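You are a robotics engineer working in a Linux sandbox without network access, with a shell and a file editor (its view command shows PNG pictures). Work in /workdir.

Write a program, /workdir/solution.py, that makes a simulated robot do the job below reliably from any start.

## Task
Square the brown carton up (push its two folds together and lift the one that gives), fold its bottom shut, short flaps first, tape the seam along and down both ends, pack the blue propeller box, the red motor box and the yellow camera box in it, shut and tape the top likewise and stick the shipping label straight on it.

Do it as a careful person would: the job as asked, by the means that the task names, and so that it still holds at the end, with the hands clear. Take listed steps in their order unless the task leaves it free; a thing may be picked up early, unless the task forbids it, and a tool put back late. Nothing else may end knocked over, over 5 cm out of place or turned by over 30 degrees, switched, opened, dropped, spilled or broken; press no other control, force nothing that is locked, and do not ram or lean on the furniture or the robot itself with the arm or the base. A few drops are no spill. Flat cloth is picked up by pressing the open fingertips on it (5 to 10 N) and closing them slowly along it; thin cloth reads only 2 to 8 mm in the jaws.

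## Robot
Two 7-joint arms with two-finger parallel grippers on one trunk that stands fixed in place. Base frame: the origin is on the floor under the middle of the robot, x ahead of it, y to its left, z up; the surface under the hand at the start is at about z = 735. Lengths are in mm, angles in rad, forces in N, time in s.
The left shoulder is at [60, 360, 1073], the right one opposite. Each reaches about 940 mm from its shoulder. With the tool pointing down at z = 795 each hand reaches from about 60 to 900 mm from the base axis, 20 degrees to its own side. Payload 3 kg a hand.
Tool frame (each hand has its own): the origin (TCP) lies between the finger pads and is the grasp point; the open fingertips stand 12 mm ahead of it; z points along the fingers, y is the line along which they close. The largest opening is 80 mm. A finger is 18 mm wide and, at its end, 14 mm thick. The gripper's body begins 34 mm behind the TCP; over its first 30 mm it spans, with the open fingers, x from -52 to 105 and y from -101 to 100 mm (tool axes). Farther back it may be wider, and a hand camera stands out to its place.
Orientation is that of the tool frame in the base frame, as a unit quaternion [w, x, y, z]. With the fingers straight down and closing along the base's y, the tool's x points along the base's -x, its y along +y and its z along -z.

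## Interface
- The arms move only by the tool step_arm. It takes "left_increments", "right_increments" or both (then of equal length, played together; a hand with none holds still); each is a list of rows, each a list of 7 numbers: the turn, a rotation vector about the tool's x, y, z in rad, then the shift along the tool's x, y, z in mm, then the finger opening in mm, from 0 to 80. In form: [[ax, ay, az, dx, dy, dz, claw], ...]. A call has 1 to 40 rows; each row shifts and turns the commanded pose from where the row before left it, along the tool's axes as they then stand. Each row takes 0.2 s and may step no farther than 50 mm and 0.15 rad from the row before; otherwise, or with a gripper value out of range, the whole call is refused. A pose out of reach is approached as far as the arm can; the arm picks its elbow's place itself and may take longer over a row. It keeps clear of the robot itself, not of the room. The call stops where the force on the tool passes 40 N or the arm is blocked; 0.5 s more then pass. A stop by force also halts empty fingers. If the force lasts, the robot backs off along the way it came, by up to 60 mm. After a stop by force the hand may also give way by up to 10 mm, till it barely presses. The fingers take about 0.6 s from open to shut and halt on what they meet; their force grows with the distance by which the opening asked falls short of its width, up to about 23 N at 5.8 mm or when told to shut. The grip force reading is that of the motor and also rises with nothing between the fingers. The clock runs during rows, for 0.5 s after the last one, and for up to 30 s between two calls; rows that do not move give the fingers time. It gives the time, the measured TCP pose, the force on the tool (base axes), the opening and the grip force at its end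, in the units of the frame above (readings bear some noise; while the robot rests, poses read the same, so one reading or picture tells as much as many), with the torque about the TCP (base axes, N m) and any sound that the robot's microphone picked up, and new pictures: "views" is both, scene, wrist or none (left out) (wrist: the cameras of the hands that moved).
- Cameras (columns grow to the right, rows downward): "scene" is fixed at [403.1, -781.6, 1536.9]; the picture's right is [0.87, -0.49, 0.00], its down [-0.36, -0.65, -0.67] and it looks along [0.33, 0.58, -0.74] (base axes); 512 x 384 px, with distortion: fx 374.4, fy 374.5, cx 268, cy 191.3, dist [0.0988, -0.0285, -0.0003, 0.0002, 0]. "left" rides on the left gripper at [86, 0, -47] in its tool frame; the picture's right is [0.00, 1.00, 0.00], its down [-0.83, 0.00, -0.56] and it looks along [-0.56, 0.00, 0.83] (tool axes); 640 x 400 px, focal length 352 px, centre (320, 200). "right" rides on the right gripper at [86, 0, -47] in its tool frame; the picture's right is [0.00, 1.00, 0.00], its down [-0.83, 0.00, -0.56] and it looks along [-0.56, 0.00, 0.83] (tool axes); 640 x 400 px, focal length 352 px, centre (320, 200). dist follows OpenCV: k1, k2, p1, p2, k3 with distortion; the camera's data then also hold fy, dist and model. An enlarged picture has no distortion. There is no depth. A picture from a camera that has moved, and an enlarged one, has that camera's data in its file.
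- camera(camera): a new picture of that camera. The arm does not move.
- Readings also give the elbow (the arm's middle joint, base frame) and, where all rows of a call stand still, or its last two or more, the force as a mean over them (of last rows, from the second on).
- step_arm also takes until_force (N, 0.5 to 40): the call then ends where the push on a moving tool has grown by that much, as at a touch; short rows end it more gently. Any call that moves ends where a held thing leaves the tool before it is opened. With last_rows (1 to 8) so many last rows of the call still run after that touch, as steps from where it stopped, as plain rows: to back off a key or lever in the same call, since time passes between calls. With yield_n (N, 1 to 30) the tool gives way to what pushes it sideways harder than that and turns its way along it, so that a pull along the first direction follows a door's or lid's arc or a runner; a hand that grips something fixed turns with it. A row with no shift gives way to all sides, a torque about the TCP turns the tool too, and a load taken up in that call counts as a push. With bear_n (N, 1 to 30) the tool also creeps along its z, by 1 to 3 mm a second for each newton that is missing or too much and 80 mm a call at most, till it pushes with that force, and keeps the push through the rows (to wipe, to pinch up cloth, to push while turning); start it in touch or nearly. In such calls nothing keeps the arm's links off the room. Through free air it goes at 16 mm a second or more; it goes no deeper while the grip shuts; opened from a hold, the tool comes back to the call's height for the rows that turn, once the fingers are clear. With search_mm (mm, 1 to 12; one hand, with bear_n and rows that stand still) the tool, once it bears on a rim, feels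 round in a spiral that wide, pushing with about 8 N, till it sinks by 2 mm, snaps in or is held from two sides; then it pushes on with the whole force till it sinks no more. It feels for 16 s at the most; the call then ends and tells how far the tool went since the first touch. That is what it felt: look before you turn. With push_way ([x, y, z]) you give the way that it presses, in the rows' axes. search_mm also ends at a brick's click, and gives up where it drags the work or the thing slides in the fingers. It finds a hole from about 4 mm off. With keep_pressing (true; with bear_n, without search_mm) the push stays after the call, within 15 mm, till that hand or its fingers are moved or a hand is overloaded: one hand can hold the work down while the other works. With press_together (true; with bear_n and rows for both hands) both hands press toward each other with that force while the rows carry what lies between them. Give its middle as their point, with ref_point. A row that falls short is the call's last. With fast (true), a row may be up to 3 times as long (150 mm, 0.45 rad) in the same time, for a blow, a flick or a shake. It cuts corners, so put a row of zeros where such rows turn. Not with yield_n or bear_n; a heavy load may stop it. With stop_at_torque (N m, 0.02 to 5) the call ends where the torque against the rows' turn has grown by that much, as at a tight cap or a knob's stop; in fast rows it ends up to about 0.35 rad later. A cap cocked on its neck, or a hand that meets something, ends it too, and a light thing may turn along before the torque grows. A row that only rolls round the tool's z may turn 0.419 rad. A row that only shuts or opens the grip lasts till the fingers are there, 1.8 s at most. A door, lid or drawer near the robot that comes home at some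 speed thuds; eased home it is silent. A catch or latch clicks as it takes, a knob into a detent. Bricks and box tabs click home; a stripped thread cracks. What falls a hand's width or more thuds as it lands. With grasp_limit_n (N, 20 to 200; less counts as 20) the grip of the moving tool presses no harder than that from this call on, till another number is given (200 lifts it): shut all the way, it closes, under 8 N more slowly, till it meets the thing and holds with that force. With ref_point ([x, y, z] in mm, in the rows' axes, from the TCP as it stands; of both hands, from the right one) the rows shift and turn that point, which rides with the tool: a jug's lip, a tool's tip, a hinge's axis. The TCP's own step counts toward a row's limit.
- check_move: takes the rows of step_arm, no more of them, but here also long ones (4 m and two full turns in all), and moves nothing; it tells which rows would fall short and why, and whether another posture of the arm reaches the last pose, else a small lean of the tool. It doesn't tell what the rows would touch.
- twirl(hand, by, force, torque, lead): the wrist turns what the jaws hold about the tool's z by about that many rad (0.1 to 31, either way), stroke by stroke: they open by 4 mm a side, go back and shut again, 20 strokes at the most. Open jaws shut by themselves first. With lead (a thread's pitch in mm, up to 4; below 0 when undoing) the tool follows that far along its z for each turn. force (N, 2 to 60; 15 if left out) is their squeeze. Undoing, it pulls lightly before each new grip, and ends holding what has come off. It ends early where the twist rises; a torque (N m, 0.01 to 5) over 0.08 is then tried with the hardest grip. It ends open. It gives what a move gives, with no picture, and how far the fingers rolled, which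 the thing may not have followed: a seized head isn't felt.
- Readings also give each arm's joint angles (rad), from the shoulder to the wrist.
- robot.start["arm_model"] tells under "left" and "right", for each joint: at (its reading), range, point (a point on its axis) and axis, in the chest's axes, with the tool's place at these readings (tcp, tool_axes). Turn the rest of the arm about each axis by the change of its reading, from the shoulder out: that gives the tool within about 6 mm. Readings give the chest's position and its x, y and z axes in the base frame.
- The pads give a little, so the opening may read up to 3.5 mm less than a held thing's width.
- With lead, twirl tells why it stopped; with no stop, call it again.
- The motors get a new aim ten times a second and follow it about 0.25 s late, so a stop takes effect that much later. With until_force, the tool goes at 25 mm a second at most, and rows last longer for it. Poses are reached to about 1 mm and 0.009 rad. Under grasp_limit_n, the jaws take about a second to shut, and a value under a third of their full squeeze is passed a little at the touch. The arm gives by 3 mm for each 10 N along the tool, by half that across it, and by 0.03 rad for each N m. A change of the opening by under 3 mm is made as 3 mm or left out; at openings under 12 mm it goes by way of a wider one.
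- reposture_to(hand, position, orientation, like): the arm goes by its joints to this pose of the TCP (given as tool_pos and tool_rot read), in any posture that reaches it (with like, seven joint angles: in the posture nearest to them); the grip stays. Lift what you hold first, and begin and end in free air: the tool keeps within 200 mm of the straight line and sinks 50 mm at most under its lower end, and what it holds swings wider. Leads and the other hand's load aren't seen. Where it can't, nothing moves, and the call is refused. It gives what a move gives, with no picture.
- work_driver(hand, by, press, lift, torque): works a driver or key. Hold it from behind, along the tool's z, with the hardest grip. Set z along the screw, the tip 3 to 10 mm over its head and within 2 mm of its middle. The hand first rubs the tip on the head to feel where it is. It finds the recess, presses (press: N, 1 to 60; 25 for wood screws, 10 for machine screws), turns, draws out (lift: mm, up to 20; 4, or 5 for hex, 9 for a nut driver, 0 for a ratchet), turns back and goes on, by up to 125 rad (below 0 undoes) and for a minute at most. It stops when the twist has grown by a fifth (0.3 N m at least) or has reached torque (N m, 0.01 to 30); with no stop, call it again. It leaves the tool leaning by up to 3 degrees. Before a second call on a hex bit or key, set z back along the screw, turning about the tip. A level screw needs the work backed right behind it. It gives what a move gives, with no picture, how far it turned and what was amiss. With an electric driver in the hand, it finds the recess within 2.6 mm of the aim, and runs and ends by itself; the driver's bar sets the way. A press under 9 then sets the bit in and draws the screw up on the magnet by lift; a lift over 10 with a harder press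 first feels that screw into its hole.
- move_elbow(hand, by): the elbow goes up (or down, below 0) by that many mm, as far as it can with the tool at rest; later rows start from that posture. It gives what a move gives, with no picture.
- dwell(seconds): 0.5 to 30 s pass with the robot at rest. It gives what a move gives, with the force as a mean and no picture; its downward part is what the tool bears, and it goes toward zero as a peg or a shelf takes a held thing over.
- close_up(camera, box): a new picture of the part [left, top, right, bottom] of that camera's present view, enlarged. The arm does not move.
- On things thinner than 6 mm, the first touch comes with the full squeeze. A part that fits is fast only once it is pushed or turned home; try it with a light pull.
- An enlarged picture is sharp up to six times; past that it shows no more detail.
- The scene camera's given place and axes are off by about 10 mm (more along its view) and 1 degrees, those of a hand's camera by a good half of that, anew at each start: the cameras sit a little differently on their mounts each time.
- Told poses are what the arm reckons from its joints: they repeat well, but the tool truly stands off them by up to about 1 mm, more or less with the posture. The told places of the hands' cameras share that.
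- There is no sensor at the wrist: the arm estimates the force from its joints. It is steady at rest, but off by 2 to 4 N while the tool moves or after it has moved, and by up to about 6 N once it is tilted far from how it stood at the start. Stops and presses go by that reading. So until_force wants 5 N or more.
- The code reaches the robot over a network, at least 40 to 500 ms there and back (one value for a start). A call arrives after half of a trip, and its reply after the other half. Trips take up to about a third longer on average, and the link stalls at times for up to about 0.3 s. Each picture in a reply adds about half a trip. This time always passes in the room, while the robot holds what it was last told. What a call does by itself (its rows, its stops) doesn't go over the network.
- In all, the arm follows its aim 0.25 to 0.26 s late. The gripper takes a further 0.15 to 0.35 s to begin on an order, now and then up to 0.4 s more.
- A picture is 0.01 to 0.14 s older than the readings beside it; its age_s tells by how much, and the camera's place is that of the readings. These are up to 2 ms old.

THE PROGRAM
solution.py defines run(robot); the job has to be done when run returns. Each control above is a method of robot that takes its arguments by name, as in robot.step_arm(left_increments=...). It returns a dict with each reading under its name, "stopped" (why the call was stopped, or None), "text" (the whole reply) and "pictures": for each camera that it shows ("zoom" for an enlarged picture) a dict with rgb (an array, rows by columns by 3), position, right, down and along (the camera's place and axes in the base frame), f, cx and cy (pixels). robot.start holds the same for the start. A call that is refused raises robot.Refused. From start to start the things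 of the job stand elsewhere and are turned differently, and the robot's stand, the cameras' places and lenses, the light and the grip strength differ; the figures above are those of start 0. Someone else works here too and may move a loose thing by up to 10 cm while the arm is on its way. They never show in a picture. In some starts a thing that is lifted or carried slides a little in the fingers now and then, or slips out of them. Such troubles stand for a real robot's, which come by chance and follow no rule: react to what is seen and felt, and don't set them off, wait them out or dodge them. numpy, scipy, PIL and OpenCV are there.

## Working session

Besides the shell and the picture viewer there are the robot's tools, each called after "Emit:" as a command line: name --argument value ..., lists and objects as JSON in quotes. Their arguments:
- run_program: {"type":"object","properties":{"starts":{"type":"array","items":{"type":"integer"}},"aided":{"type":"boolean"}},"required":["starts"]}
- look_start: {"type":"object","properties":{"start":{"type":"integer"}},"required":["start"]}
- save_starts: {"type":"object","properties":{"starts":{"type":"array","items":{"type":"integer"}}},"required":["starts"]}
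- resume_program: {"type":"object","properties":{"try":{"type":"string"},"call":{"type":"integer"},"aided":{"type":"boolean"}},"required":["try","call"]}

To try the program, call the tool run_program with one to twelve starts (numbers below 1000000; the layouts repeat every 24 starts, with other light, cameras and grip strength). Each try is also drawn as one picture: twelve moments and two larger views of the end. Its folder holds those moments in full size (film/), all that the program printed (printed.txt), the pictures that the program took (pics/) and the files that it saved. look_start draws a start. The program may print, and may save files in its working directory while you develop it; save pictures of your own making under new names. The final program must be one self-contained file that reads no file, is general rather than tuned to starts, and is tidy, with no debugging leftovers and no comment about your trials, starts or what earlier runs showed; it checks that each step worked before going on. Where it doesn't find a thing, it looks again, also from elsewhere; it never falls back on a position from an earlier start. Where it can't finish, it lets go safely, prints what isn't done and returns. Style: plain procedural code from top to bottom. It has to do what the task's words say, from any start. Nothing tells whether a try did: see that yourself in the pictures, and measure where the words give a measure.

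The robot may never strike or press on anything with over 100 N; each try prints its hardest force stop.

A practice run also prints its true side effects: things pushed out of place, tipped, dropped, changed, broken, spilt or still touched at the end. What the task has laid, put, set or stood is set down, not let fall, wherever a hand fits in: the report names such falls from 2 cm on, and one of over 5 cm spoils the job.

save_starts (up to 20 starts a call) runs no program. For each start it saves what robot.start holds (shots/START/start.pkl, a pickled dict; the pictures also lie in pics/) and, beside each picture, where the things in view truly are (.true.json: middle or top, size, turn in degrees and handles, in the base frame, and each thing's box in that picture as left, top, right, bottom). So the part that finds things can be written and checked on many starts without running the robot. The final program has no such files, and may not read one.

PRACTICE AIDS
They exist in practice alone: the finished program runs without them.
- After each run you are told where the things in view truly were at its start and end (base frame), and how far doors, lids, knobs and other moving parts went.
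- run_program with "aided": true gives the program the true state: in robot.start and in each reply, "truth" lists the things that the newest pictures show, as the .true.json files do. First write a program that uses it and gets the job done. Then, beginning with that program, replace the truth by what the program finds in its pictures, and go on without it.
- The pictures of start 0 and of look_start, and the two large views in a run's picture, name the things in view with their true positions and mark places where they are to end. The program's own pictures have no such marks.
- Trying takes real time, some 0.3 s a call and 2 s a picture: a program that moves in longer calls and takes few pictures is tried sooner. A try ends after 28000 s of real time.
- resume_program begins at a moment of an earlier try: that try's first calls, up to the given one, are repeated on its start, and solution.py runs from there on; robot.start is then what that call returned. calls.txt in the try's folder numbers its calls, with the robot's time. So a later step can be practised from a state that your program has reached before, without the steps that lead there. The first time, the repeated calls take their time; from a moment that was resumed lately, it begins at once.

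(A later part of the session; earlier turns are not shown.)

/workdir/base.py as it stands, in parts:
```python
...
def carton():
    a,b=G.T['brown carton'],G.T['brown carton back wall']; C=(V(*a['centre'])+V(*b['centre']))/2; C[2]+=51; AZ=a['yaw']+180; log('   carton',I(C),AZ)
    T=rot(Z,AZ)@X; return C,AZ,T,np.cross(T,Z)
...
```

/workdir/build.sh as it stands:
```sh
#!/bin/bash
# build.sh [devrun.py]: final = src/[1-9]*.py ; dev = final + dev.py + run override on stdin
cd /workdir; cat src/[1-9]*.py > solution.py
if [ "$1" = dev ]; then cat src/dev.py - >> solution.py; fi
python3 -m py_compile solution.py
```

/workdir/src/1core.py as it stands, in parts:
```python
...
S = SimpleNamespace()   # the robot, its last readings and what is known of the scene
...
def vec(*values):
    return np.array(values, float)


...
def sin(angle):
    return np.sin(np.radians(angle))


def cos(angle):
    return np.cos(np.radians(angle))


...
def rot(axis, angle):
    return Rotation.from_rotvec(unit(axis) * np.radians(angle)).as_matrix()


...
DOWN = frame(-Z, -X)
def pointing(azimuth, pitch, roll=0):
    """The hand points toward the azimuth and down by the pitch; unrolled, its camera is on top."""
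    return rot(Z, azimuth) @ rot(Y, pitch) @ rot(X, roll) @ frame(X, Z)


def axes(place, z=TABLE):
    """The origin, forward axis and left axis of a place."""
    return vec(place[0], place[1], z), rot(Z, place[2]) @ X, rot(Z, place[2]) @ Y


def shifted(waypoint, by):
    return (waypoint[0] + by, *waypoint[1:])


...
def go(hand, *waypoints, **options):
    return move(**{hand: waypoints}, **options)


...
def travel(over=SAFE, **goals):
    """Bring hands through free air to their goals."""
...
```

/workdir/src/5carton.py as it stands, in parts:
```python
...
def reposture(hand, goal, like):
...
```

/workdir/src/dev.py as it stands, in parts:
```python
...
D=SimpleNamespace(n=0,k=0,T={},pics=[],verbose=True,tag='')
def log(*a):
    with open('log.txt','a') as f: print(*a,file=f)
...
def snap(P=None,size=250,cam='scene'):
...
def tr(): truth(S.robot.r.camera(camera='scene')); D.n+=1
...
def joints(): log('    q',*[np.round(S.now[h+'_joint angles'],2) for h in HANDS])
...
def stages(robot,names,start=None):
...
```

```bash
cd /workdir; cat src/5carton.py src/dev.py off.py
```

```text
# ---------------------------------------------------------------- squaring the carton

def look_at_flat(guess, span=45, turn=20):
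    middle = placed(guess[None], vec(0, -85, TABLE)[None])[0, 0]
    S.carton = seek('right', 'the carton', lambda p: find_carton(p, FLAT, guess, span, turn)
                    if find_carton(p, FLAT, guess, span, turn) is not None and S.q > .6
                    else find_carton(p, FLAT, guess, 130, 35), middle, 430)


def drag_carton():
    """Slide the flat carton to the front of the table, where both hands reach it."""
    def pressing(place, height):
        return placed(place[None], vec(0, -105, height)[None])[0, 0], rot(Z, place[2]) @ DOWN, 80

    travel(over=S.clear, left=REST['left'])
    look_at_flat(S.carton)
    for attempt in range(6):
        way = S.lying - S.carton
        if np.linalg.norm(way[:2]) < 14 and abs(way[2]) < 4:
            return
        way[:2] += unit(way[:2]) * 6
        travel(over=820, right=pressing(S.carton, 775))
        go('right', pressing(S.carton, 754), step=6)
        go('right', pressing(S.carton + way * vec(.35, .5, .15), 754), pressing(S.carton + way, 754), step=12, turn=3)
        go('right', pressing(S.carton + way, 790), step=18)
        look_at_flat(S.lying)
    raise Trouble('the flat carton could not be brought into reach')


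def square_up():
    """Push the two folds together and swing the one that gives up; the right hand keeps the carton square."""
    fold, _, left = axes(S.carton)
    fold, Rc = fold + left * 120, rot(Z, S.carton[2])

    def stop(angle, squeeze):
        return fold + left * (max(9, 52 - 60 * cos(angle) / sin(angle)) - squeeze) + Z * 15, Rc @ frame(-Z, Y), 50

    def catch(angle, squeeze):
        R = Rc @ rot(X, 6) @ DOWN
        corner = fold + left * (squeeze - 240 - 170 * cos(angle)) + Z * (170 * sin(angle) + 7.7 * cos(angle) + 2)
        return corner - Z * 80 * sin(6) - R @ vec(0, -40, 12), R, 80

    travel(over=S.clear, left=shifted(stop(2, -12), Z * 20), right=shifted(catch(2, -12), Z * 20))
    move(left=[stop(2, -12)], right=[catch(2, -12)], step=5)
    stages = [(2, 15), (4, 15), (6, 14), (9, 10), (14, 6)] + [(angle, 5) for angle in (20, 30, 45, 53, 60, 70, 80, 90)]
    for part in (stages[:1], stages[1:3], stages[3:6], stages[6:]):
        move(left=[stop(*stage) for stage in part], right=[catch(*stage) for stage in part], step=6)
    go('left', shifted(S.aim['left'], left * 25), shifted(S.aim['left'], left * 60 + Z * 150))
    S.carton = vec(*(fold - left * 125)[:2], S.carton[2])


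def reposture(hand, goal, like):
    x, y, z, w = Rotation.from_matrix(goal[1]).as_quat()
    S.now = S.robot.reposture_to(hand=hand, position=[float(v) for v in goal[0]],
                                 orientation=[float(v) for v in (w, x, y, z)], like=like)
    S.aim[hand] = pose(hand)
    if S.now['stopped']:
        raise Trouble('a change of posture ended early: ' + S.now['stopped'])


def crease_bottom_short_flaps():
    """Fold the short flaps into the lying carton, so far that they spring back to a right angle."""
    middle, ahead, left = axes(S.carton, 792)
    R = pointing(S.carton[2], 0)

    def tip(x, y, opening=0):
        return middle + ahead * (x - 12) + left * y, R, opening

    def pushing(side, angle):
        off = 2 + 14 * abs(cos(angle))
        return tip(-47 - 55 * cos(angle) - off * sin(angle), side * (118 - 55 * sin(angle) + off * cos(angle)))

    def crease(side):
        go('left', shifted(pushing(side, -15), -ahead * 70), pushing(side, -15), step=25)
        go('left', *[pushing(side, angle) for angle in range(0, 136, 15)], step=10)
        go('left', shifted(pushing(side, 135), -ahead * 40), shifted(pushing(side, 135), -ahead * 150), step=15)

    near = vec(S.edge - 130, S.carton[1] + 150, 900)
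    travel(over=900, left=(near, frame(-Z, -Y), 0))
    reposture('left', (near, R), [.9, .8, 0, 2.1, -2.3, 1.4, -.2])
    go('left', shifted(pushing(1, -15), -ahead * 70))
    photograph('left')
    crease(1)
    top = (vec(*middle[:2], 915), rot(Z, S.carton[2]) @ DOWN, 80)
    go('right', shifted(S.aim['right'], Z * 25 - left * 8), shifted(top, Z * 25 - left * 15), step=15)
    go('right', shifted(top, -left * 15), top, step=5)
    crease(-1)
    go('left', tip(-150, 0, 80), tip(-40, 0, 80), step=25)
    go('left', tip(70, 0, 80), step=8)
    grip('left', 0)
    go('left', tip(-20, 0), tip(-190, 0), step=15)
    go('right', shifted(top, Z * 40), step=15)


def stand_bottom_up():
    """Pinch the upper long flap and swing the carton on end."""
    S.clear = 1000
    S.carton = seek('right', 'the squared carton', lambda p: find_carton(p, LYING, S.carton), vec(*S.carton[:2], 910), 330,
                    spins=(90, 60, 0))
    rest('right')
    middle, ahead, _ = axes(S.carton, 821.5)
    pinch, R = middle - ahead * 109 + Z * 87, pointing(S.carton[2], 0, -90)

    def carrying(share, lift):
        tip = 90 * min(share, 1)
        spin = (S.standing[2] + 90 - S.carton[2]) * share / 2
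        Q = rot(Z, spin + S.carton[2]) @ rot(Y, tip) @ rot(Z, -S.carton[2])
        spot = S.carton[:2] + (S.standing[:2] - S.carton[:2]) * share / 2
        return vec(*spot, TABLE + 137 * sin(tip) + 87 * cos(tip) + lift) + Q @ (pinch - middle), Q @ R

    go('left', (pinch - ahead * 75, R, 50))
    go('left', (pinch, R), step=15)
    if not 1 < grip('left', 0) < 7:
        raise Trouble('the long flap was missed')
    go('left', *[carrying(share, 20) for share in np.linspace(0, 2, 13)], step=25)
    go('left', carrying(2, 0), step=5)
    grip('left', 30)
    go('left', shifted(S.aim['left'], Z * 60))
    S.carton, S.clear = S.standing.copy(), SAFE

# ================================================================ DEV ONLY
import pickle, os, time
from PIL import Image
np.set_printoptions(suppress=True,precision=2,linewidth=200)
D=SimpleNamespace(n=0,k=0,T={},pics=[],verbose=True,tag='')
def log(*a):
    with open('log.txt','a') as f: print(*a,file=f)
def I(v): return '('+','.join('%d'%round(float(x)) for x in v)+')'
def truth(r,show=True):
    for t in r.get('truth') or []: D.T[t['name']]=t
    Q={t['name'].replace('brown carton','').strip():t for t in r.get('truth') or []}
    s=' '.join('%s=%.0f'%(''.join(w[0] for w in n.split()[:-1])+n.split()[-1][0].upper(),t['now']) for n,t in sorted(Q.items()) if 'now' in t and abs(t['now'])>1.5 and n not in('back wall','right wall'))
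    c=Q.get('')
    if show and Q: log('    T',I([*c['centre'],c['yaw'],c['tilt']]) if c else '',s)
class Spy:
    def __init__(s,r): s.r=r; s.start=r.start; s.Refused=r.Refused
    def __getattr__(s,name):
        f=getattr(s.r,name)
        def call(**kw):
            r=f(**kw); D.n+=1
            if name=='camera':
                r['pictures'][kw['camera']]['opening']=S.now.get(kw['camera']+'_grip_width',0)
                truth(r,False); D.pics.append((D.n,kw['camera'],r['pictures'][kw['camera']],r.get('truth')))
            elif 'left_tool_pos' in r and D.verbose:
                o='#%d'%D.n
                for h in HANDS:
                    if h+'_increments' in kw or kw.get('hand')==h:
                        p=np.array(r[h+'_tool_pos']); q=np.array(r[h+'_joint angles']); lo,hi=np.array(RANGE).T; m=np.minimum(q-lo,hi-q)
                        o+=' %s%s e%s F%s g%.0f'%(h[0],I(p),I(p-S.aim[h][0]),I(r[h+'_contact_force']),r[h+'_grip_width'])+(' j%d!%.2f'%(m.argmin()+1,m.min()) if m.min()<.15 else '')
                x=[l for l in r['text'].split('\n') if not l.startswith(('left','right','time','chest','stopped')) and l]
                log(o,(r['stopped'] or '')[:90],' '.join(x)[:150])
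            return r
        return call
RANGE=[[-2.86234, 2.86234], [-1.72788, 1.72788], [-2.86234, 2.86234], [0.10472, 3.03687], [-2.86234, 2.86234], [-0.57596, 3.12414], [-3.64774, 2.07694]]
def snap(P=None,size=250,cam='scene'):
    D.k+=1; name='s%02d'%D.k; R=S.robot.r
    if P is None: r=R.camera(camera=cam); pic=r['pictures'][cam]
    else:
        if not hasattr(D,'scene'):
            D.scene=R.start.get('pictures',{}).get('scene')
            if D.scene is None: D.scene=R.camera(camera=cam)['pictures'][cam]; D.n+=1
        pic=D.scene; d=np.array(P)-pic['position']; z=d@pic['along']; u=pic['cx']+pic['f']*(d@pic['right'])/z; v=pic['cy']+pic['f']*(d@pic['down'])/z
        hh=size*pic['f']/z; H,W=pic['rgb'].shape[:2]
        r=R.close_up(camera=cam,box=[int(max(0,u-hh*W/H)),int(max(0,v-hh)),int(min(W,u+hh*W/H)),int(min(H,v+hh))]); pic=r['pictures']['zoom']
    D.n+=1; Image.fromarray(pic['rgb']).save(name+'.png'); log('   snap',name); truth(r); return pic
def tr(): truth(S.robot.r.camera(camera='scene')); D.n+=1
def thing(n):
    t=D.T.get(n); log('    ',n,t and {k:v for k,v in t.items() if k in('centre','yaw','tilt')}); return t
def joints(): log('    q',*[np.round(S.now[h+'_joint angles'],2) for h in HANDS])
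def mark(name):
    log('== %s call %d t=%.0f'%(name,D.n,S.now['time_s']))
    pickle.dump(({k:v for k,v in vars(S).items() if k not in('robot','now')},D.n,D.T,getattr(D,'scene',None)),open('mark_%s.pkl'%name,'wb'))
def restore(path):
    st,D.n,D.T,sc=pickle.load(open(path,'rb')); vars(S).update(st)
    if sc is not None: D.scene=sc
def dump(): pickle.dump((D.pics,{k:v for k,v in vars(S).items() if k not in('robot','now')}),open('pics.pkl','wb'))
def check():
    T=D.T
    def e(p,t,dy=0,per=360): return np.round(vec(p[0]-t['centre'][0],p[1]-t['centre'][1],wrap(p[2]-t['yaw']-dy,per)),1)
    o=['edge',round(S.edge),'end',S.end]
    for c,nm in(('blue','blue propeller box'),('red','red motor box'),('yellow','yellow camera box')):
        if nm in T and c in S.boxes: o+=[c,I(S.boxes[c][0]),e(S.boxes[c][0],T[nm],0,180)]
    if 'shipping label' in T: o+=['label',e(S.label,T['shipping label'],90)]
    if 'red tape gun' in T: o+=['gun',I(S.gun),e(S.gun,T['red tape gun'])]
    log(*o)
def ctruth():
    T=D.T; a,b=T.get('brown carton'),T.get('brown carton back wall')
    log('   carton est',np.round(S.carton,1),'q%.2f'%np.mean(S.q),'true front',a and (a['centre'],a['yaw']),'back',b and b['centre'])
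def stages(robot,names,start=None):
    begin(Spy(robot))
    if start: restore(start)
    try:
        for n in names:
            (globals()[n] if isinstance(n,str) else n)()
            if isinstance(n,str):
                if D.verbose: tr()
                ctruth(); mark(n)
                if n in('survey','clear_the_table'): check()
    except Exception as e:
        import traceback; log('FAIL',repr(e),[(f.name,f.lineno) for f in traceback.extract_tb(e.__traceback__)][1:]); joints(); snap()
    dump()
import glob,pickle,time,sys
for f in sorted(glob.glob('/workdir/src/[1-9]*.py')): exec(open(f).read())
np.set_printoptions(suppress=True,precision=2,linewidth=200)
def load(path,opening=80):
    pics,st=pickle.load(open(path+'/pics.pkl','rb')); T={}
    for *_,t in pics:
        for x in t or []: T[x['name']]=x
    S.mount={h:np.zeros(6) for h in HANDS}
    return [dict(dict(opening=opening),**{**p,'hand':c,'truth':{x['name']:x for x in t or []},'n':n}) for n,c,p,t in pics],T,st
def show(ims,cols=3,sc=1,out='v/a.png'):
    ims=list(ims)+[0*ims[0]]*(-len(ims)%cols)
    cv2.imwrite(out,cv2.resize(np.vstack([np.hstack(ims[i:i+cols]) for i in range(0,len(ims),cols)]),None,fx=sc,fy=sc,interpolation=cv2.INTER_AREA)[...,::-1])
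def draw(p,edges,place,im=None,col=(0,255,0)):
    im=p['rgb'].copy() if im is None else im
    for e in edges:
        a,b=project(p,placed(vec(*place)[None],np.array(e[:2]))[0]); cv2.line(im,tuple((a*16).astype(int)),tuple((b*16).astype(int)),col,1,cv2.LINE_AA,4)
    return im
def err(p,t,dy=0,per=360): return None if p is None else (p-vec(*t['centre'][:2],0)+Z*(wrap(p[2]-t['yaw']-dy,per)-p[2])).round(1)
def ortho(p,place,z,xr,yr,res=.4,st=20):
    xs,ys=np.arange(*xr,res),np.arange(yr[1],yr[0],-res); G=grid(xs,ys,z).swapaxes(0,1); W=placed(vec(*place)[None],G.reshape(-1,3))[0].reshape(G.shape)
    o=sample(p['rgb'],project(p,W)).copy(); g=o.copy()
    if st:
        for v in range(-600,600,st): cv2.line(g,(int((v-xs[0])/res),0),(int((v-xs[0])/res),3000),(0,255,0) if v else (0,0,255)); cv2.line(g,(0,int((ys[0]-v)/res)),(3000,int((ys[0]-v)/res)),(0,255,0) if v else (0,0,255))
    return cv2.addWeighted(o,.7,g,.3,0)
```

```bash
cd /workdir; cat runs/037_start19/log.txt | cut -c1-200 | tail -42; echo; for r in 023 024; do echo == $r; sed -n '/^def run/,$p' runs/${r}_*/solution.py; done; cat kin.py
```

```text
    T  
   carton est [ 680.3 -135.5  -31. ] q0.97 true front ([684.0, -137.0, 737.0], -121.0) back [596.0, -282.0, 747.0]
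== clear_the_table call 34 t=82
edge 463 end 446.0 blue (564,404,0) [-0.4  0.5 -0.4] red (599,294,15) [ 0.5 -0.9  0.5] yellow (729,267,0) [-0.5  1.3  0.1] label [-1.  -0.4  0.4] gun (668,-484,7) [-1.8 -0.3 -0.9]
#35 l(420,300,1090) e(0,0,0) F(3,1,0) g80  
#36 r(512,-208,1063) e(0,0,1) F(1,-1,2) g80  
#38 r(628,-226,777) e(2,0,2) F(3,-2,1) g80  
#39 r(627,-226,760) e(1,0,6) F(0,0,9) g80  
#40 r(547,-195,760) e(4,0,6) F(6,0,10) g80  
#41 r(544,-196,792) e(1,-1,2) F(2,-1,0) g80  
#42 r(424,-177,1064) e(1,0,2) F(1,0,1) g80  
#44 r(554,-197,777) e(2,-1,2) F(2,-2,2) g80  
#45 r(554,-196,760) e(2,0,6) F(-3,-2,13) g80  
#46 r(547,-197,760) e(5,0,6) F(5,1,11) g80  
#47 r(543,-198,791) e(1,-1,1) F(3,-1,0) g80  
#48 r(424,-177,1063) e(1,0,1) F(1,0,2) g80  
    T  lW=2
   carton est [545.4 -92.6  -0.8] q0.80 true front ([684.0, -137.0, 737.0], -121.0) back [545.0, -262.0, 747.0]
== drag_carton call 50 t=128
#51 l(548,48,771) e(1,0,1) F(2,1,1) g50 r(543,-356,781) e(1,0,2) F(0,-1,0) g80  
#52 l(548,48,752) e(1,0,2) F(1,0,2) g50 r(543,-355,760) e(1,1,2) F(1,-1,1) g80  
#53 l(550,36,752) e(3,14,2) F(-2,33,8) g50 r(543,-344,761) e(1,-15,3) F(0,-34,1) g80  
#54 l(550,36,751) e(3,13,1) F(-1,33,8) g50 r(543,-343,772) e(1,-14,2) F(1,-31,2) g80  
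#55 l(549,37,751) e(2,5,1) F(2,14,3) g50 r(543,-334,813) e(1,-5,3) F(1,-14,3) g80  
#56 l(550,80,755) e(3,5,5) F(1,17,9) g50 r(546,-172,923) e(2,-3,9) F(-5,-10,18) g80  
#57 l(548,136,901) e(0,1,1) F(1,1,0) g50  
    T (548,-94,737,-90,0) lW=92
   carton est [545.3 -97.6  -0.8] q0.80 true front ([548.0, -94.0, 737.0], -90.0) back [548.0, -87.0, 910.0]
== square_up call 58 t=156
#59 l(333,52,902) e(0,0,2) F(1,0,0) g0 j7!0.01  
#60 l(332,53,900) e(0,0,0) F(-2,-2,0) g0  
#61 l(369,53,792) e(0,1,0) F(-2,-2,-1) g0  
#63 l(439,51,792) e(0,0,0) F(-3,0,-1) g0  
#64 l(515,-25,791) e(-3,2,-1) F(-9,7,2) g0  
#65 l(368,-25,792) e(0,-1,0) F(0,-1,-2) g0  
#66 r(546,-113,942) e(1,0,2) F(1,-2,2) g80  
#67 r(548,-97,924) e(3,1,9) F(2,-3,16) g80  
#68 l(365,-230,792) e(-70,13,0) F(-2,-1,-1) g0  
FAIL Trouble('a move ended early: out of reach') [('crease_bottom_short_flaps', 786), ('crease', 773), ('go', 138), ('move', 133)]
    q [ 1.27  1.    0.14  1.68 -1.83  1.57 -0.48] [ 0.94  0.24 -0.44  2.2   0.15  0.72  0.41]
   snap s01
    T (576,-78,737,-103,0) lbF=42 lW=91

== 023
def run(robot):
    init(robot); G.claw={'left':0,'right':80}; G.cmd['right']=(V(629,-77,915),DOWN)
    Rc=rot(Z,2); O=V(632,-78,792); R=Rc@hand(0,0)
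    def P(phi,s=1,r=55):
        f=np.radians(phi); return tip(O+Rc@(V(-47,s*118,0)+r*V(-np.cos(f),-s*np.sin(f),0)+(2+14*abs(np.cos(f)))*V(-np.sin(f),s*np.cos(f),0)),R)
    def back(w,d): return (w[0]-Rc@V(d,0,0),w[1])
    move(left=[(V(460,-11,792),R),back(P(-15,-1),50),P(-15,-1)],step=25); tr(); log(G.s['left_joint angles'])
    move(left=[P(p,-1) for p in range(0,136,15)],step=10); tr()
    move(left=[back(P(135,-1),40),back(P(135,-1),110)],step=12); tr()
    # plunge open
    G.claw['left']=80
    move(left=[tip(O+Rc@V(-130,0,0),R)],step=20); tr()
    for d in (-40,0,20,40,55,70):
        move(left=[tip(O+Rc@V(d,0,0),R)],step=8); tr()
    snap([600,-80,800],200)
    move(left=[tip(O+Rc@V(-150,0,0),R)],step=12); tr()
    go('right',V(629,-80,935),step=4); go('right',V(629,-200,1000)); tr()
    snap([600,-80,800],200); snap(cam='left')
== 024
def run(robot):
    init(robot); G.claw={'left':0,'right':80}; G.cmd['right']=(V(629,-77,915),DOWN)
    Rc=rot(Z,2); O=V(632,-78,792); R=Rc@hand(0,0)
    grip('left',0,3)
    move(left=[tip(O+Rc@V(-20,0,0),R)],step=8); tr()
    move(left=[tip(O+Rc@V(-170,0,0),R)],step=15); tr()
    go('right',V(629,-80,935),step=4); go('right',V(560,-330,1000)); tr()
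    snap([600,-80,800],200)
    c=G.T['brown carton back bottom flap']; log(c); Rc=rot(Z,G.T['brown carton']['yaw']+90)
    Rp=Rc@hand(0,0,-90); P=V(*c['centre'])+Rc@V(-15,0,0)
    go('left',V(440,P[1],P[2]),Rp,claw=50); log(G.s['left_joint angles'])
    go('left',P,step=15); grip('left',0,2); tr()
    # carton middle relative to the pinch
    M=P+Rc@V(15+94,0,-87)
    ws=[]
    for a in range(0,91,15):
        f=np.radians(a); m=V(M[0]+(615-M[0])*a/90,M[1],735+137*np.sin(f)+87*np.cos(f)+25)
        Q=Rc@rot(Y,a)@Rc.T; ws.append((m+Q@(P-M),Q@Rp))
    move(left=ws[:1],step=10); tr(); snap([600,-80,850],250)
    move(left=ws[1:4],step=25); snap([600,-80,850],250)
    move(left=ws[4:],step=25); snap([600,-80,850],250); log(G.s['left_joint angles'])
    p,R=G.cmd['left']; go('left',p-V(0,0,24),step=5); tr(); grip('left',30,3); go('left',p+V(-10,0,40)); snap([600,-80,850],250)
import pickle,numpy as np
from scipy.spatial.transform import Rotation as Rot
M=pickle.load(open('/workdir/shots/0/start.pkl','rb'))['arm_model']; CH=np.array([0,0,1073.])
def rodr(a,t):
    K=np.array([[0,-a[2],a[1]],[a[2],0,-a[0]],[-a[1],a[0],0]]); return np.eye(3)+np.sin(t)*K+(1-np.cos(t))*K@K
A={h:{k:np.array(v,float) for k,v in m.items()} for h,m in M.items()}
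def fk(h,q):
    m=A[h]; R=np.eye(3); t=CH.copy(); P=[];AX=[]
    for i in range(7):
        a=m['axis'][i]/np.linalg.norm(m['axis'][i]); p=m['point'][i]; P.append(R@p+t); AX.append(R@a)
        Q=rodr(a,q[i]-m['at'][i]); t=t+R@(p-Q@p); R=R@Q
    return R@m['tcp']+t,R@m['tool_axes'].T,np.array(P),np.array(AX)
def ik(h,p,R,q0,it=80,ref=None,marg=0.05):
    q=np.array(q0,float); lo,hi=A[h]['range'].T; lo=lo+marg; hi=hi-marg
    for k in range(it):
        t,Rr,P,AX=fk(h,q); e=np.r_[(p-t)/300,Rot.from_matrix(R@Rr.T).as_rotvec()]
        J=np.vstack([np.cross(AX,t-P).T/300,AX.T]); Ji=J.T@np.linalg.inv(J@J.T+2e-3*np.eye(6))
        d=Ji@e
        if ref is not None and k<it-15: d+=(np.eye(7)-Ji@J)@(ref-q)*.2
        elif np.linalg.norm(e)<1e-3: break
        d*=min(1,.4/np.abs(d).max()); q=np.clip(q+d,lo,hi)
    return q,np.linalg.norm(e)
def margin(h,q):
    lo,hi=A[h]['range'].T; return np.minimum(q-lo,hi-q).min()
def sols(h,p,R,n=30,seed=0):
    r=np.random.default_rng(seed); lo,hi=A[h]['range'].T; out=[]; ref=np.array([0,0,0,1.9,0,1.2,-.7])
    for i in range(n):
        q,e=ik(h,np.array(p,float),R,r.uniform(lo,hi)*[.5,.5,.5,1,1,1,1],ref=ref)
        if e<3e-3 and all(np.abs(q-o).max()>.4 for o in out): out.append(q)
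    return out
```

View /workdir/v/a.png

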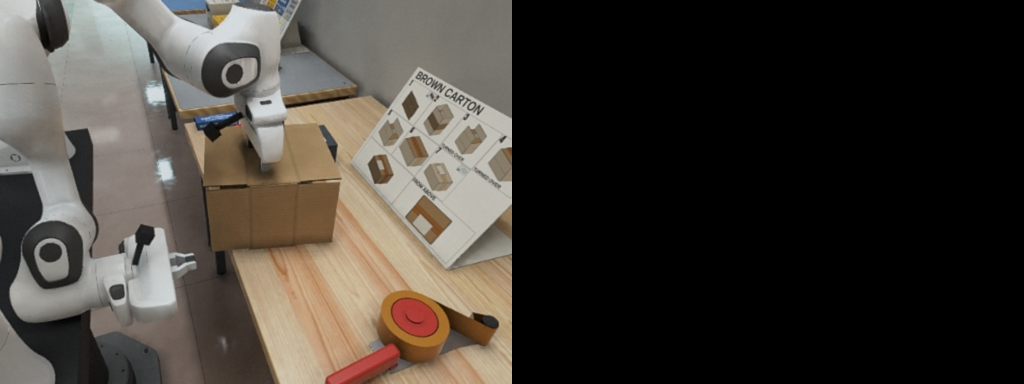

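```bash
cd /workdir; cat lay.py; python3 lay.py 2>/dev/null | head -30; for r in 018 022; do echo == $r; sed -n '/^def run/,$p' runs/${r}_*/solution.py; cut -c1-170 runs/${r}_*/log.txt | head -50; done
```

```text
import json,glob,pickle
for s in range(24):
    T={}
    for f in glob.glob(f'shots/{s}/pics/*.true.json'):
        d=json.load(open(f))
        for t in (d if isinstance(d,list) else d.get('things',d)): T[t['name']]=t
    def q(n):
        t=T.get(n); return '%4d %4d %4d|'%(t['centre'][0],t['centre'][1],t['yaw']) if t else '      -       |'
    sc=pickle.load(open(f'shots/{s}/start.pkl','rb'))['pictures']['scene']['position']
    print('%2d'%s,*[q(n) for n in('brown carton','red tape gun','shipping label','blue propeller box','red motor box','yellow camera box')],[int(v) for v in sc])
 0  684 -241  -96|       -       |  878    0 -126|  612  -20 -173|  739  -19 -115|  750  112 -165| [403, -781, 1536]
 1  757 -221  -87|       -       |  793  194 -119|  660  210  -57|  752   32  -54|  621   -5  -22| [355, -838, 1898]
 2  644  -67 -102|       -       |  827  158  -86|  605  216 -162|  745  240   98|  720  127 -100| [215, -747, 1843]
 3  714 -214  -76|       -       |  905   75  -80|  715  295  -14|  731   94  -92|  832  205  123| [-183, -1063, 1963]
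 4  668  -87  -97|       -       |  889  118  -64|  633  307   -3|  739  189   23|  583  119   40| [527, 591, 1567]
 5  770 -228  -95|       -       |  846   39 -103|  734    2  -73|  630  151 -101|  588   17   58| [503, -774, 1529]
 6  662 -179  -77|  703 -563    7|  797   54  -66|  734  244   18|  624  128   19|  570   34   71| [318, -1049, 1628]
 7  761 -243  -94|       -       |  820   94  -98|  628   91   17|  591  -53  -67|  647  246  -56| [106, -685, 1928]
 8  705  -70  -90|  719 -488    5|  805  185  -90|  747  333   92|  651  280 -178|  554  326  -17| [428, 784, 1394]
 9  673 -100  -67|       -       |  831   68 -101|  635  159 -178|  725   86 -168|  760  256 -148| [184, 449, 1909]
10  644 -124  -97|  738 -514    6|  790   82  -96|  600  280  -41|  602   73  123|  514   61 -106| [103, 897, 1503]
11  768 -254 -116|       -       |  875  -15 -113|  788  166  133|  738  -37   -7|  629  122   58| [466, -649, 1624]
12       -       |  659 -662   -2|  809  -38  -74|  628  103   33|  564    0    4|  672  -52 -147| [-17, -647, 1494]
13  655 -108  -82|       -       |  839  268 -115|  729  350   99|  688  127 -167|  629  311  160| [486, 757, 1906]
14  670 -109  -82|  816 -506    9|  869  242  -99|  717  350  -14|  773  227 -104|  685   93   79| [448, 856, 1673]
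15  755 -220  -90|       -       |  855   35  -90|  728  207   57|  734  -30   20|  643  -22 -180| [537, 402, 1654]
16  706 -152  -94|       -       |  834  176  -93|  648  326  -60|  661  101  -20|  586   23  173| [242, -667, 1405]
17  748 -165  -95|       -       |  857   89  -90|  729  311  167|  659  141  101|  725   28   15| [382, -1179, 2078]
18  624 -235  -91|       -       |  836   65  -76|  755  -64    5|  724  120   85|  632   44   -6| [-82, -863, 1565]
19  684 -137 -121|       -       |  752  120  -97|  490   69   89|  598  295 -165|  572  103 -160| [339, -770, 1362]
20  589 -142  -81|       -       |  814   70 -107|  582  205  156|  574   67   17|  587  319   66| [338, -625, 1592]
21  655 -220  -90|       -       |  755   35  -90|  566  212 -164|  514   53  -21|  568  -56  165| [214, -693, 1531]
22  705 -220  -90|       -       |  805   35  -90|  623  155  154|  572  -21   67|  694  -42  152| [489, -652, 1650]
23  618 -203  -72|       -       |  824   45  -87|  586  126 -121|  646  248 -165|  632  -15 -123| [550, -737, 1584]
== 018
def run(robot):
    init(robot); G.claw={'left':50,'right':80}
    G.cmd['right']=(V(633,-164,915),rot(Z,-1)@rot(X,6)@DOWN)
    p,R=G.cmd['left']
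    move(left=[(p+V(0,30,10),),(V(560,150,900),R,0)]); tr()
    R=hand(-70,15); H=V(591,29,800)
    move(left=[(V(520,150,920),DOWN),(V(520,150,920),frame(-Z,-Y)),tip(V(530,100,850),R)]); log(G.s['left_joint angles']); tr()
    def P(phi,r=38):
        f=np.radians(phi); return H+r*V(-np.cos(f),-np.sin(f),0)+(3+12*np.sin(f))*V(-np.sin(f),np.cos(f),0)
    move(left=[tip(P(0)+V(0,20,0),R)]); tr()
    for phi in (0,15,30,45,60,75,85,92):
        move(left=[tip(P(phi),R)],step=6); tr()
    snap([600,-80,800],200)
    move(left=[tip(P(92)+V(-40,10,0),R),tip(P(92)+V(-70,120,60),R)],step=10); tr()
    snap([600,-80,800],200)
    for k in range(4):
        p,R=G.cmd['right']; go('right',p+V(0,-3,5),step=3); tr()
    snap([600,-80,800],200)
#1 t32 left to [560. 150. 900.] err [ -3.  -10.   -1.3] [ 2.   0.1 -0.3] F [0.7, -1.2, -0.5] g 0.0 34.0 
    T ([636.0, -89.0, 737.0], -91.0, 0) bbF=0.0 btF=0.0 bW=88.4 fbF=0.1 ftF=0.1 lbF=0.0 ltF=0.0 lW=91.6
#3 t40 left to [526. 111. 853.] err [-2.9 -8.7 -2.1] [ 1.9  0.  -0.3] F [-0.8, -1.7, -1.4] g 0.0 34.3 
[-0.113, 0.433, 0.37, 2.417, 2.023, 0.988, 0.213]
    T ([636.0, -89.0, 737.0], -91.0, 0) bbF=0.0 btF=0.0 bW=88.4 fbF=0.1 lbF=0.0 ltF=0.0 lW=91.6 rbF=-0.0 rtF=-0.0 rW=91.6
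#5 t41 left to [549.  63. 803.] err [-3.4 -6.5 -4.4] [ 1.9  0.2 -0.6] F [-2.2, -2.2, -1.4] g 0.0 34.0 
    T ([636.0, -89.0, 737.0], -91.0, 0) bbF=0.0 btF=0.0 bW=88.5 fbF=0.1 ftF=0.1 lbF=0.1 ltF=0.0 lW=91.5
#7 t43 left to [549.  43. 803.] err [-2.3 -3.  -4.2] [ 1.9  0.1 -0.2] F [-0.9, 7.0, 2.8] g 0.0 33.8 
    T ([635.0, -89.0, 737.0], -91.0, 0) bbF=0.0 btF=0.0 bW=88.8 fbF=0.1 ftF=0.1 lbF=16.0 ltF=0.0 lW=91.2
#9 t44 left to [549.  36. 803.] err [-2.  -1.4 -4.4] [ 1.9  0.1 -0. ] F [-1.0, 8.6, 2.8] g 0.0 34.0 
    T ([635.0, -89.0, 737.0], -91.0, 0) bbF=0.0 btF=0.0 bW=88.9 fbF=0.1 ftF=0.1 lbF=22.8 ltF=0.0 lW=91.1
#11 t45 left to [550.  29. 803.] err [-1.7  0.  -4.4] [ 1.8 -0.   0.2] F [-1.1, 10.2, 3.4] g 0.0 33.7 
    T ([634.0, -90.0, 737.0], -90.0, 0) bbF=0.0 btF=0.0 bW=89.0 fbF=0.1 ftF=0.1 lbF=30.7 ltF=0.0 lW=91.0
#13 t46 left to [552.  21. 803.] err [-2.3  0.2 -5.2] [1.9 0.  0.4] F [-3.1, 10.4, 1.8] g 0.0 34.1 
    T ([634.0, -90.0, 737.0], -90.0, 0) bbF=0.0 btF=0.0 bW=89.0 fbF=0.1 ftF=0.1 lbF=45.4 ltF=0.0 lW=91.1
#15 t47 left to [556.  14. 803.] err [-3.8 -1.5 -6.5] [ 1.9  0.1 -0. ] F [-5.4, 8.1, -0.6] g 0.0 34.4 
    T ([634.0, -90.0, 737.0], -90.0, 0) bbF=0.0 btF=0.0 bW=88.7 fbF=0.1 ftF=0.1 lbF=60.9 ltF=0.0 lW=91.3 rbF=-0.0
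#17 t48 left to [563.   7. 803.] err [-4.5 -0.1 -7.5] [ 1.2  0.  -0.2] F [-7.2, 11.0, -2.2] g 0.0 33.7 
    T ([635.0, -90.0, 737.0], -90.0, 0) bbF=-0.7 btF=0.0 bW=89.2 fbF=0.1 ftF=0.1 lbF=70.5 ltF=0.0 lW=90.8 rbF=-0.0
#19 t49 left to [569.   3. 803.] err [-5.3  0.4 -7.9] [ 0.6 -0.1 -0.2] F [-8.1, 13.4, -2.7] g 0.0 33.6 
    T ([637.0, -91.0, 737.0], -91.0, 0) bbF=-1.1 btF=0.0 bW=89.5 fbF=0.1 ftF=0.1 lbF=74.7 ltF=0.0 lW=90.5 rbF=-0.0
#21 t50 left to [573.   1. 803.] err [-4.5  0.8 -7.6] [ 0.4 -0.3 -0.2] F [-7.7, 13.8, -2.6] g 0.0 34.5 
    T ([639.0, -91.0, 737.0], -92.0, 0) bbF=-1.9 btF=0.0 bW=89.5 fbF=0.1 ftF=0.1 lbF=78.1 ltF=0.0 lW=90.5 rbF=-0.0
   snap s01
    T  bbF=-1.9 btF=0.0 bW=89.5 fbF=0.1 ftF=0.1 lbF=78.1 ltF=0.0 lW=90.5 rbF=-0.0
#25 t55 left to [503. 121. 863.] err [-2.7 -8.3 -2.4] [ 1.9  0.3 -0.4] F [-1.0, -2.8, -2.9] g 0.0 33.9 
    T ([629.0, -88.0, 737.0], -87.0, 0) bbF=-1.3 btF=0.0 bW=88.6 fbF=0.1 ftF=0.1 lbF=39.9 ltF=0.0 lW=91.4 rbF=-0.0 rtF=-0.0
   snap s02
    T ([629.0, -88.0, 737.0], -87.0, 0) bbF=-1.3 btF=0.0 bW=88.6 fbF=0.1 ftF=0.1 lbF=39.9 ltF=0.0 lW=91.4 rbF=-0.0 rtF=-0.0
#29 t56 right to [ 633. -167.  920.] err [ 1.8 -0.5  4.3] [-0.7 -0.3  0.3] F [3.4, 0.0, 9.6] g 79.9 0.0 
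    T ([629.0, -88.0, 737.0], -87.0, 0) bbF=-1.3 btF=0.0 bW=89.4 fbF=0.3 ftF=0.1 lbF=39.8 ltF=0.0 lW=90.6 rbF=-0.0 rtF=-0.0
#31 t57 right to [ 633. -170.  925.] err [-0.6 -0.9 -0.3] [-0.2  0.2  0.1] F [0.2, 0.8, -0.8] g 79.9 0.1 
    T ([627.0, -78.0, 737.0], -88.0, 0) bbF=-1.2 btF=0.0 bW=93.8 fbF=-0.3 ftF=0.1 lbF=39.8 ltF=0.0 lW=86.2 rbF=-0.0 rtF=-0.0
#33 t58 right to [ 633. -173.  930.] err [-0.3 -0.8 -0.4] [-0.   0.2  0.1] F [-1.1, 1.0, -1.5] g 79.9 0.1 
    T ([627.0, -78.0, 738.0], -88.0, 1) bbF=-1.2 btF=0.0 bW=96.1 fbF=-2.3 ftF=0.3 lbF=39.8 ltF=0.0 lW=83.9 rbF=-0.0 rtF=-0.0
#35 t59 right to [ 633. -176.  935.] err [-0.2 -0.2 -0.5] [-0.   0.2  0.1] F [-1.2, 0.4, -1.0] g 79.9 0.1 
    T ([627.0, -78.0, 738.0], -88.0, 1) bbF=-1.2 btF=0.0 bW=96.1 fbF=-2.3 ftF=0.3 lbF=39.7 ltF=0.0 lW=83.9 rbF=-0.0 rtF=-0.0
   snap s03
    T ([627.0, -78.0, 738.0], -88.0, 1) bbF=-1.2 btF=0.0 bW=96.1 fbF=-2.3 ftF=0.3 lbF=39.7 ltF=0.0 lW=83.9 rbF=-0.0 rtF=-0.0
== 022
def run(robot):
    init(robot); G.claw={'left':0,'right':80}
    move(left=[(V(470,150,950),frame(-Z,-Y))],right=[(V(629,-150,960),DOWN),(V(629,-96,935),)]); sync()
    post('left',V(450,0,850),hand(0,0),[.9,.8,0,2.1,-2.3,1.4,-.2])
    go('right',V(629,-96,915),DOWN,step=3)
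    go('right',V(629,-77,915),step=4); tr()
    c=G.T['brown carton']; Rc=rot(Z,c['yaw']+90); O=V(*c['centre'][:2],792); R=Rc@hand(0,0)
    go('left',V(450,0,792),R)
    def P(phi,s=1,r=55):
        f=np.radians(phi); return tip(O+Rc@(V(-47,s*118,0)+r*V(-np.cos(f),-s*np.sin(f),0)+(2+14*abs(np.cos(f)))*V(-np.sin(f),s*np.cos(f),0)),R)
    def back(w,d): return (w[0]-Rc@V(d,0,0),w[1])
    for top in (90,135):
        move(left=[back(P(40),60),P(35)],step=15); tr()
        for phi in range(45,top+1,15):
            move(left=[P(phi)],step=8); tr()
        snap([600,-80,800],200)
        move(left=[back(P(top),40),back(P(top),110)],step=8); tr(); log(G.s['left_joint angles'])
    for k in range(3):
        p,R=G.cmd['right']; go('right',p+V(0,-2,5),step=3); tr()
    snap([600,-80,800],200); snap(cam='left')
#1 l (470,150,950) e (0,-1,0) F (-1,-1,-2) g0 
#1 r (629,-96,935) e (0,0,0) F (0,-2,0) g80 
   like [ 0.98  0.56  0.1   2.4  -2.08  1.52 -0.19] 0.0
#2 left repost [0.981, 0.559, 0.098, 2.396, -2.077, 1.525, -0.19] None
#3 r (629,-96,915) e (1,0,9) F (-7,-4,20) g80 
#4 r (629,-77,915) e (0,2,10) F (-8,-3,21) g80 
    T (627,-77,737,-88,1) fbF=-2 lbF=40 lW=91
#6 l (450,0,792) e (0,1,0) F (1,-2,-3) g0 
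#7 l (512,17,792) e (0,0,0) F (0,-2,-4) g0 
    T (628,-77,737,-88,1) fbF=-2 lbF=40 lW=91
#9 l (518,7,792) e (0,1,0) F (2,-1,-1) g0 
    T (628,-77,737,-88,1) lbF=45 lW=91
#11 l (530,-5,792) e (0,1,0) F (1,-1,-2) g0 
    T (628,-77,737,-88,1) lbF=59 lW=91
#13 l (546,-13,792) e (-1,2,0) F (-2,0,-4) g0 
    T (629,-78,737,-88,1) lbF=73 lW=91
#15 l (564,-16,792) e (-1,0,0) F (0,1,-3) g0 
    T (631,-78,737,-88,0) lbF=86 lW=91
   snap s01
    T (631,-78,737,-88,0) lbF=86 lW=91
#19 l (454,-20,792) e (-1,1,1) F (2,-2,0) g0 
    T (631,-78,737,-88,0) lbF=44 lW=91
[1.007, 0.759, 0.096, 2.238, -2.037, 1.564, -0.159]
#21 l (512,17,792) e (-1,1,0) F (0,-2,-2) g0 
    T (631,-78,737,-88,0) lbF=44 lW=91
#23 l (518,7,792) e (-1,1,0) F (0,-2,-3) g0 
    T (631,-78,737,-88,0) lbF=44 lW=91
#25 l (530,-5,792) e (-1,2,0) F (0,-1,-3) g0 
    T (631,-78,737,-88,0) lbF=57 lW=91
#27 l (546,-13,792) e (-1,2,0) F (-1,1,-2) g0 
    T (631,-78,737,-88,0) lbF=71 lW=91
#29 l (564,-16,792) e (-1,1,0) F (-2,-3,0) g0 
    T (631,-78,737,-88,0) lbF=85 lW=91
#31 l (575,-15,792) e (-2,0,0) F (-4,-4,-1) g0 
    T (632,-78,737,-88,0) lbF=94 lW=91
#33 l (585,-13,792) e (-2,-1,0) F (-4,-5,-2) g0 
    T (632,-78,737,-88,0) lbF=108 lW=91
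#35 l (596,-7,792) e (-2,0,0) F (-4,-5,-3) g0 
    T (632,-78,737,-88,0) lbF=123 lW=91
   snap s02
    T (632,-78,737,-88,0) lbF=123 lW=91
#39 l (486,-11,792) e (-1,1,0) F (2,-3,-2) g0 
    T (632,-78,737,-88,0) lbF=63 lW=90
[0.967, 0.766, 0.059, 2.211, -2.098, 1.524, -0.161]
#41 r (629,-79,920) e (3,0,4) F (1,-1,9) g80 
    T (632,-78,737,-88,0) lbF=63 lW=90
#43 r (629,-81,925) e (0,0,-1) F (1,0,1) g80 
    T (631,-77,737,-88,0) lbF=63 lW=87
#45 r (629,-83,930) e (1,0,-1) F (-1,0,-1) g80 
    T (631,-77,737,-88,0) lbF=63 lW=87
```

```bash
cd /workdir; ./build.sh dev <<'E'
def test():
    middle, ahead, left = axes(S.carton, 792)
    R = pointing(S.carton[2], 0)
    def tip(x, y, opening=0):
        return middle + ahead * (x - 12) + left * y, R, opening
    def pushing(side, angle):
        off = 2 + 14 * abs(cos(angle))
        return tip(-47 - 55 * cos(angle) - off * sin(angle), side * (118 - 55 * sin(angle) + off * cos(angle)))
    go('right',S.aim['right']); tr()
    near = vec(S.edge - 110, S.carton[1] + 200, 900)
    travel(over=900, left=(near, rot(Z,-45)@DOWN, 0)); joints()
    reposture('left', (near, R), [.9, .8, 0, 2.1, -2.3, 1.4, -.2]); joints()
    go('left', shifted(pushing(1, -15), -ahead * 70)); tr()
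    go('left', pushing(1,-15))
    for a in range(0,136,15):
        go('left',pushing(1,a),step=10); tr()
        if a==75: snap([550,-80,800],200)
    go('left', shifted(pushing(1, 135), -ahead * 40), shifted(pushing(1, 135), -ahead * 110), step=15); tr()
    p=S.aim['left'][0]
    for x in (395,410,430,450):
        for y in (-245,-265,-285):
            rows=[[0,0,0,*map(float,R.T@(vec(x,p[1],792)-p)),0],[0,0,0,*map(float,R.T@vec(0,y-p[1],0)),0]]
            r=S.robot.r.check_move(left_increments=rows); D.n+=1; log(x,y,r['text'][:260].replace('\n',' '))
def run(robot): stages(robot,[test],'/workdir/runs/037_start19/mark_square_up.pkl')
E
```

```text
(no output)
```

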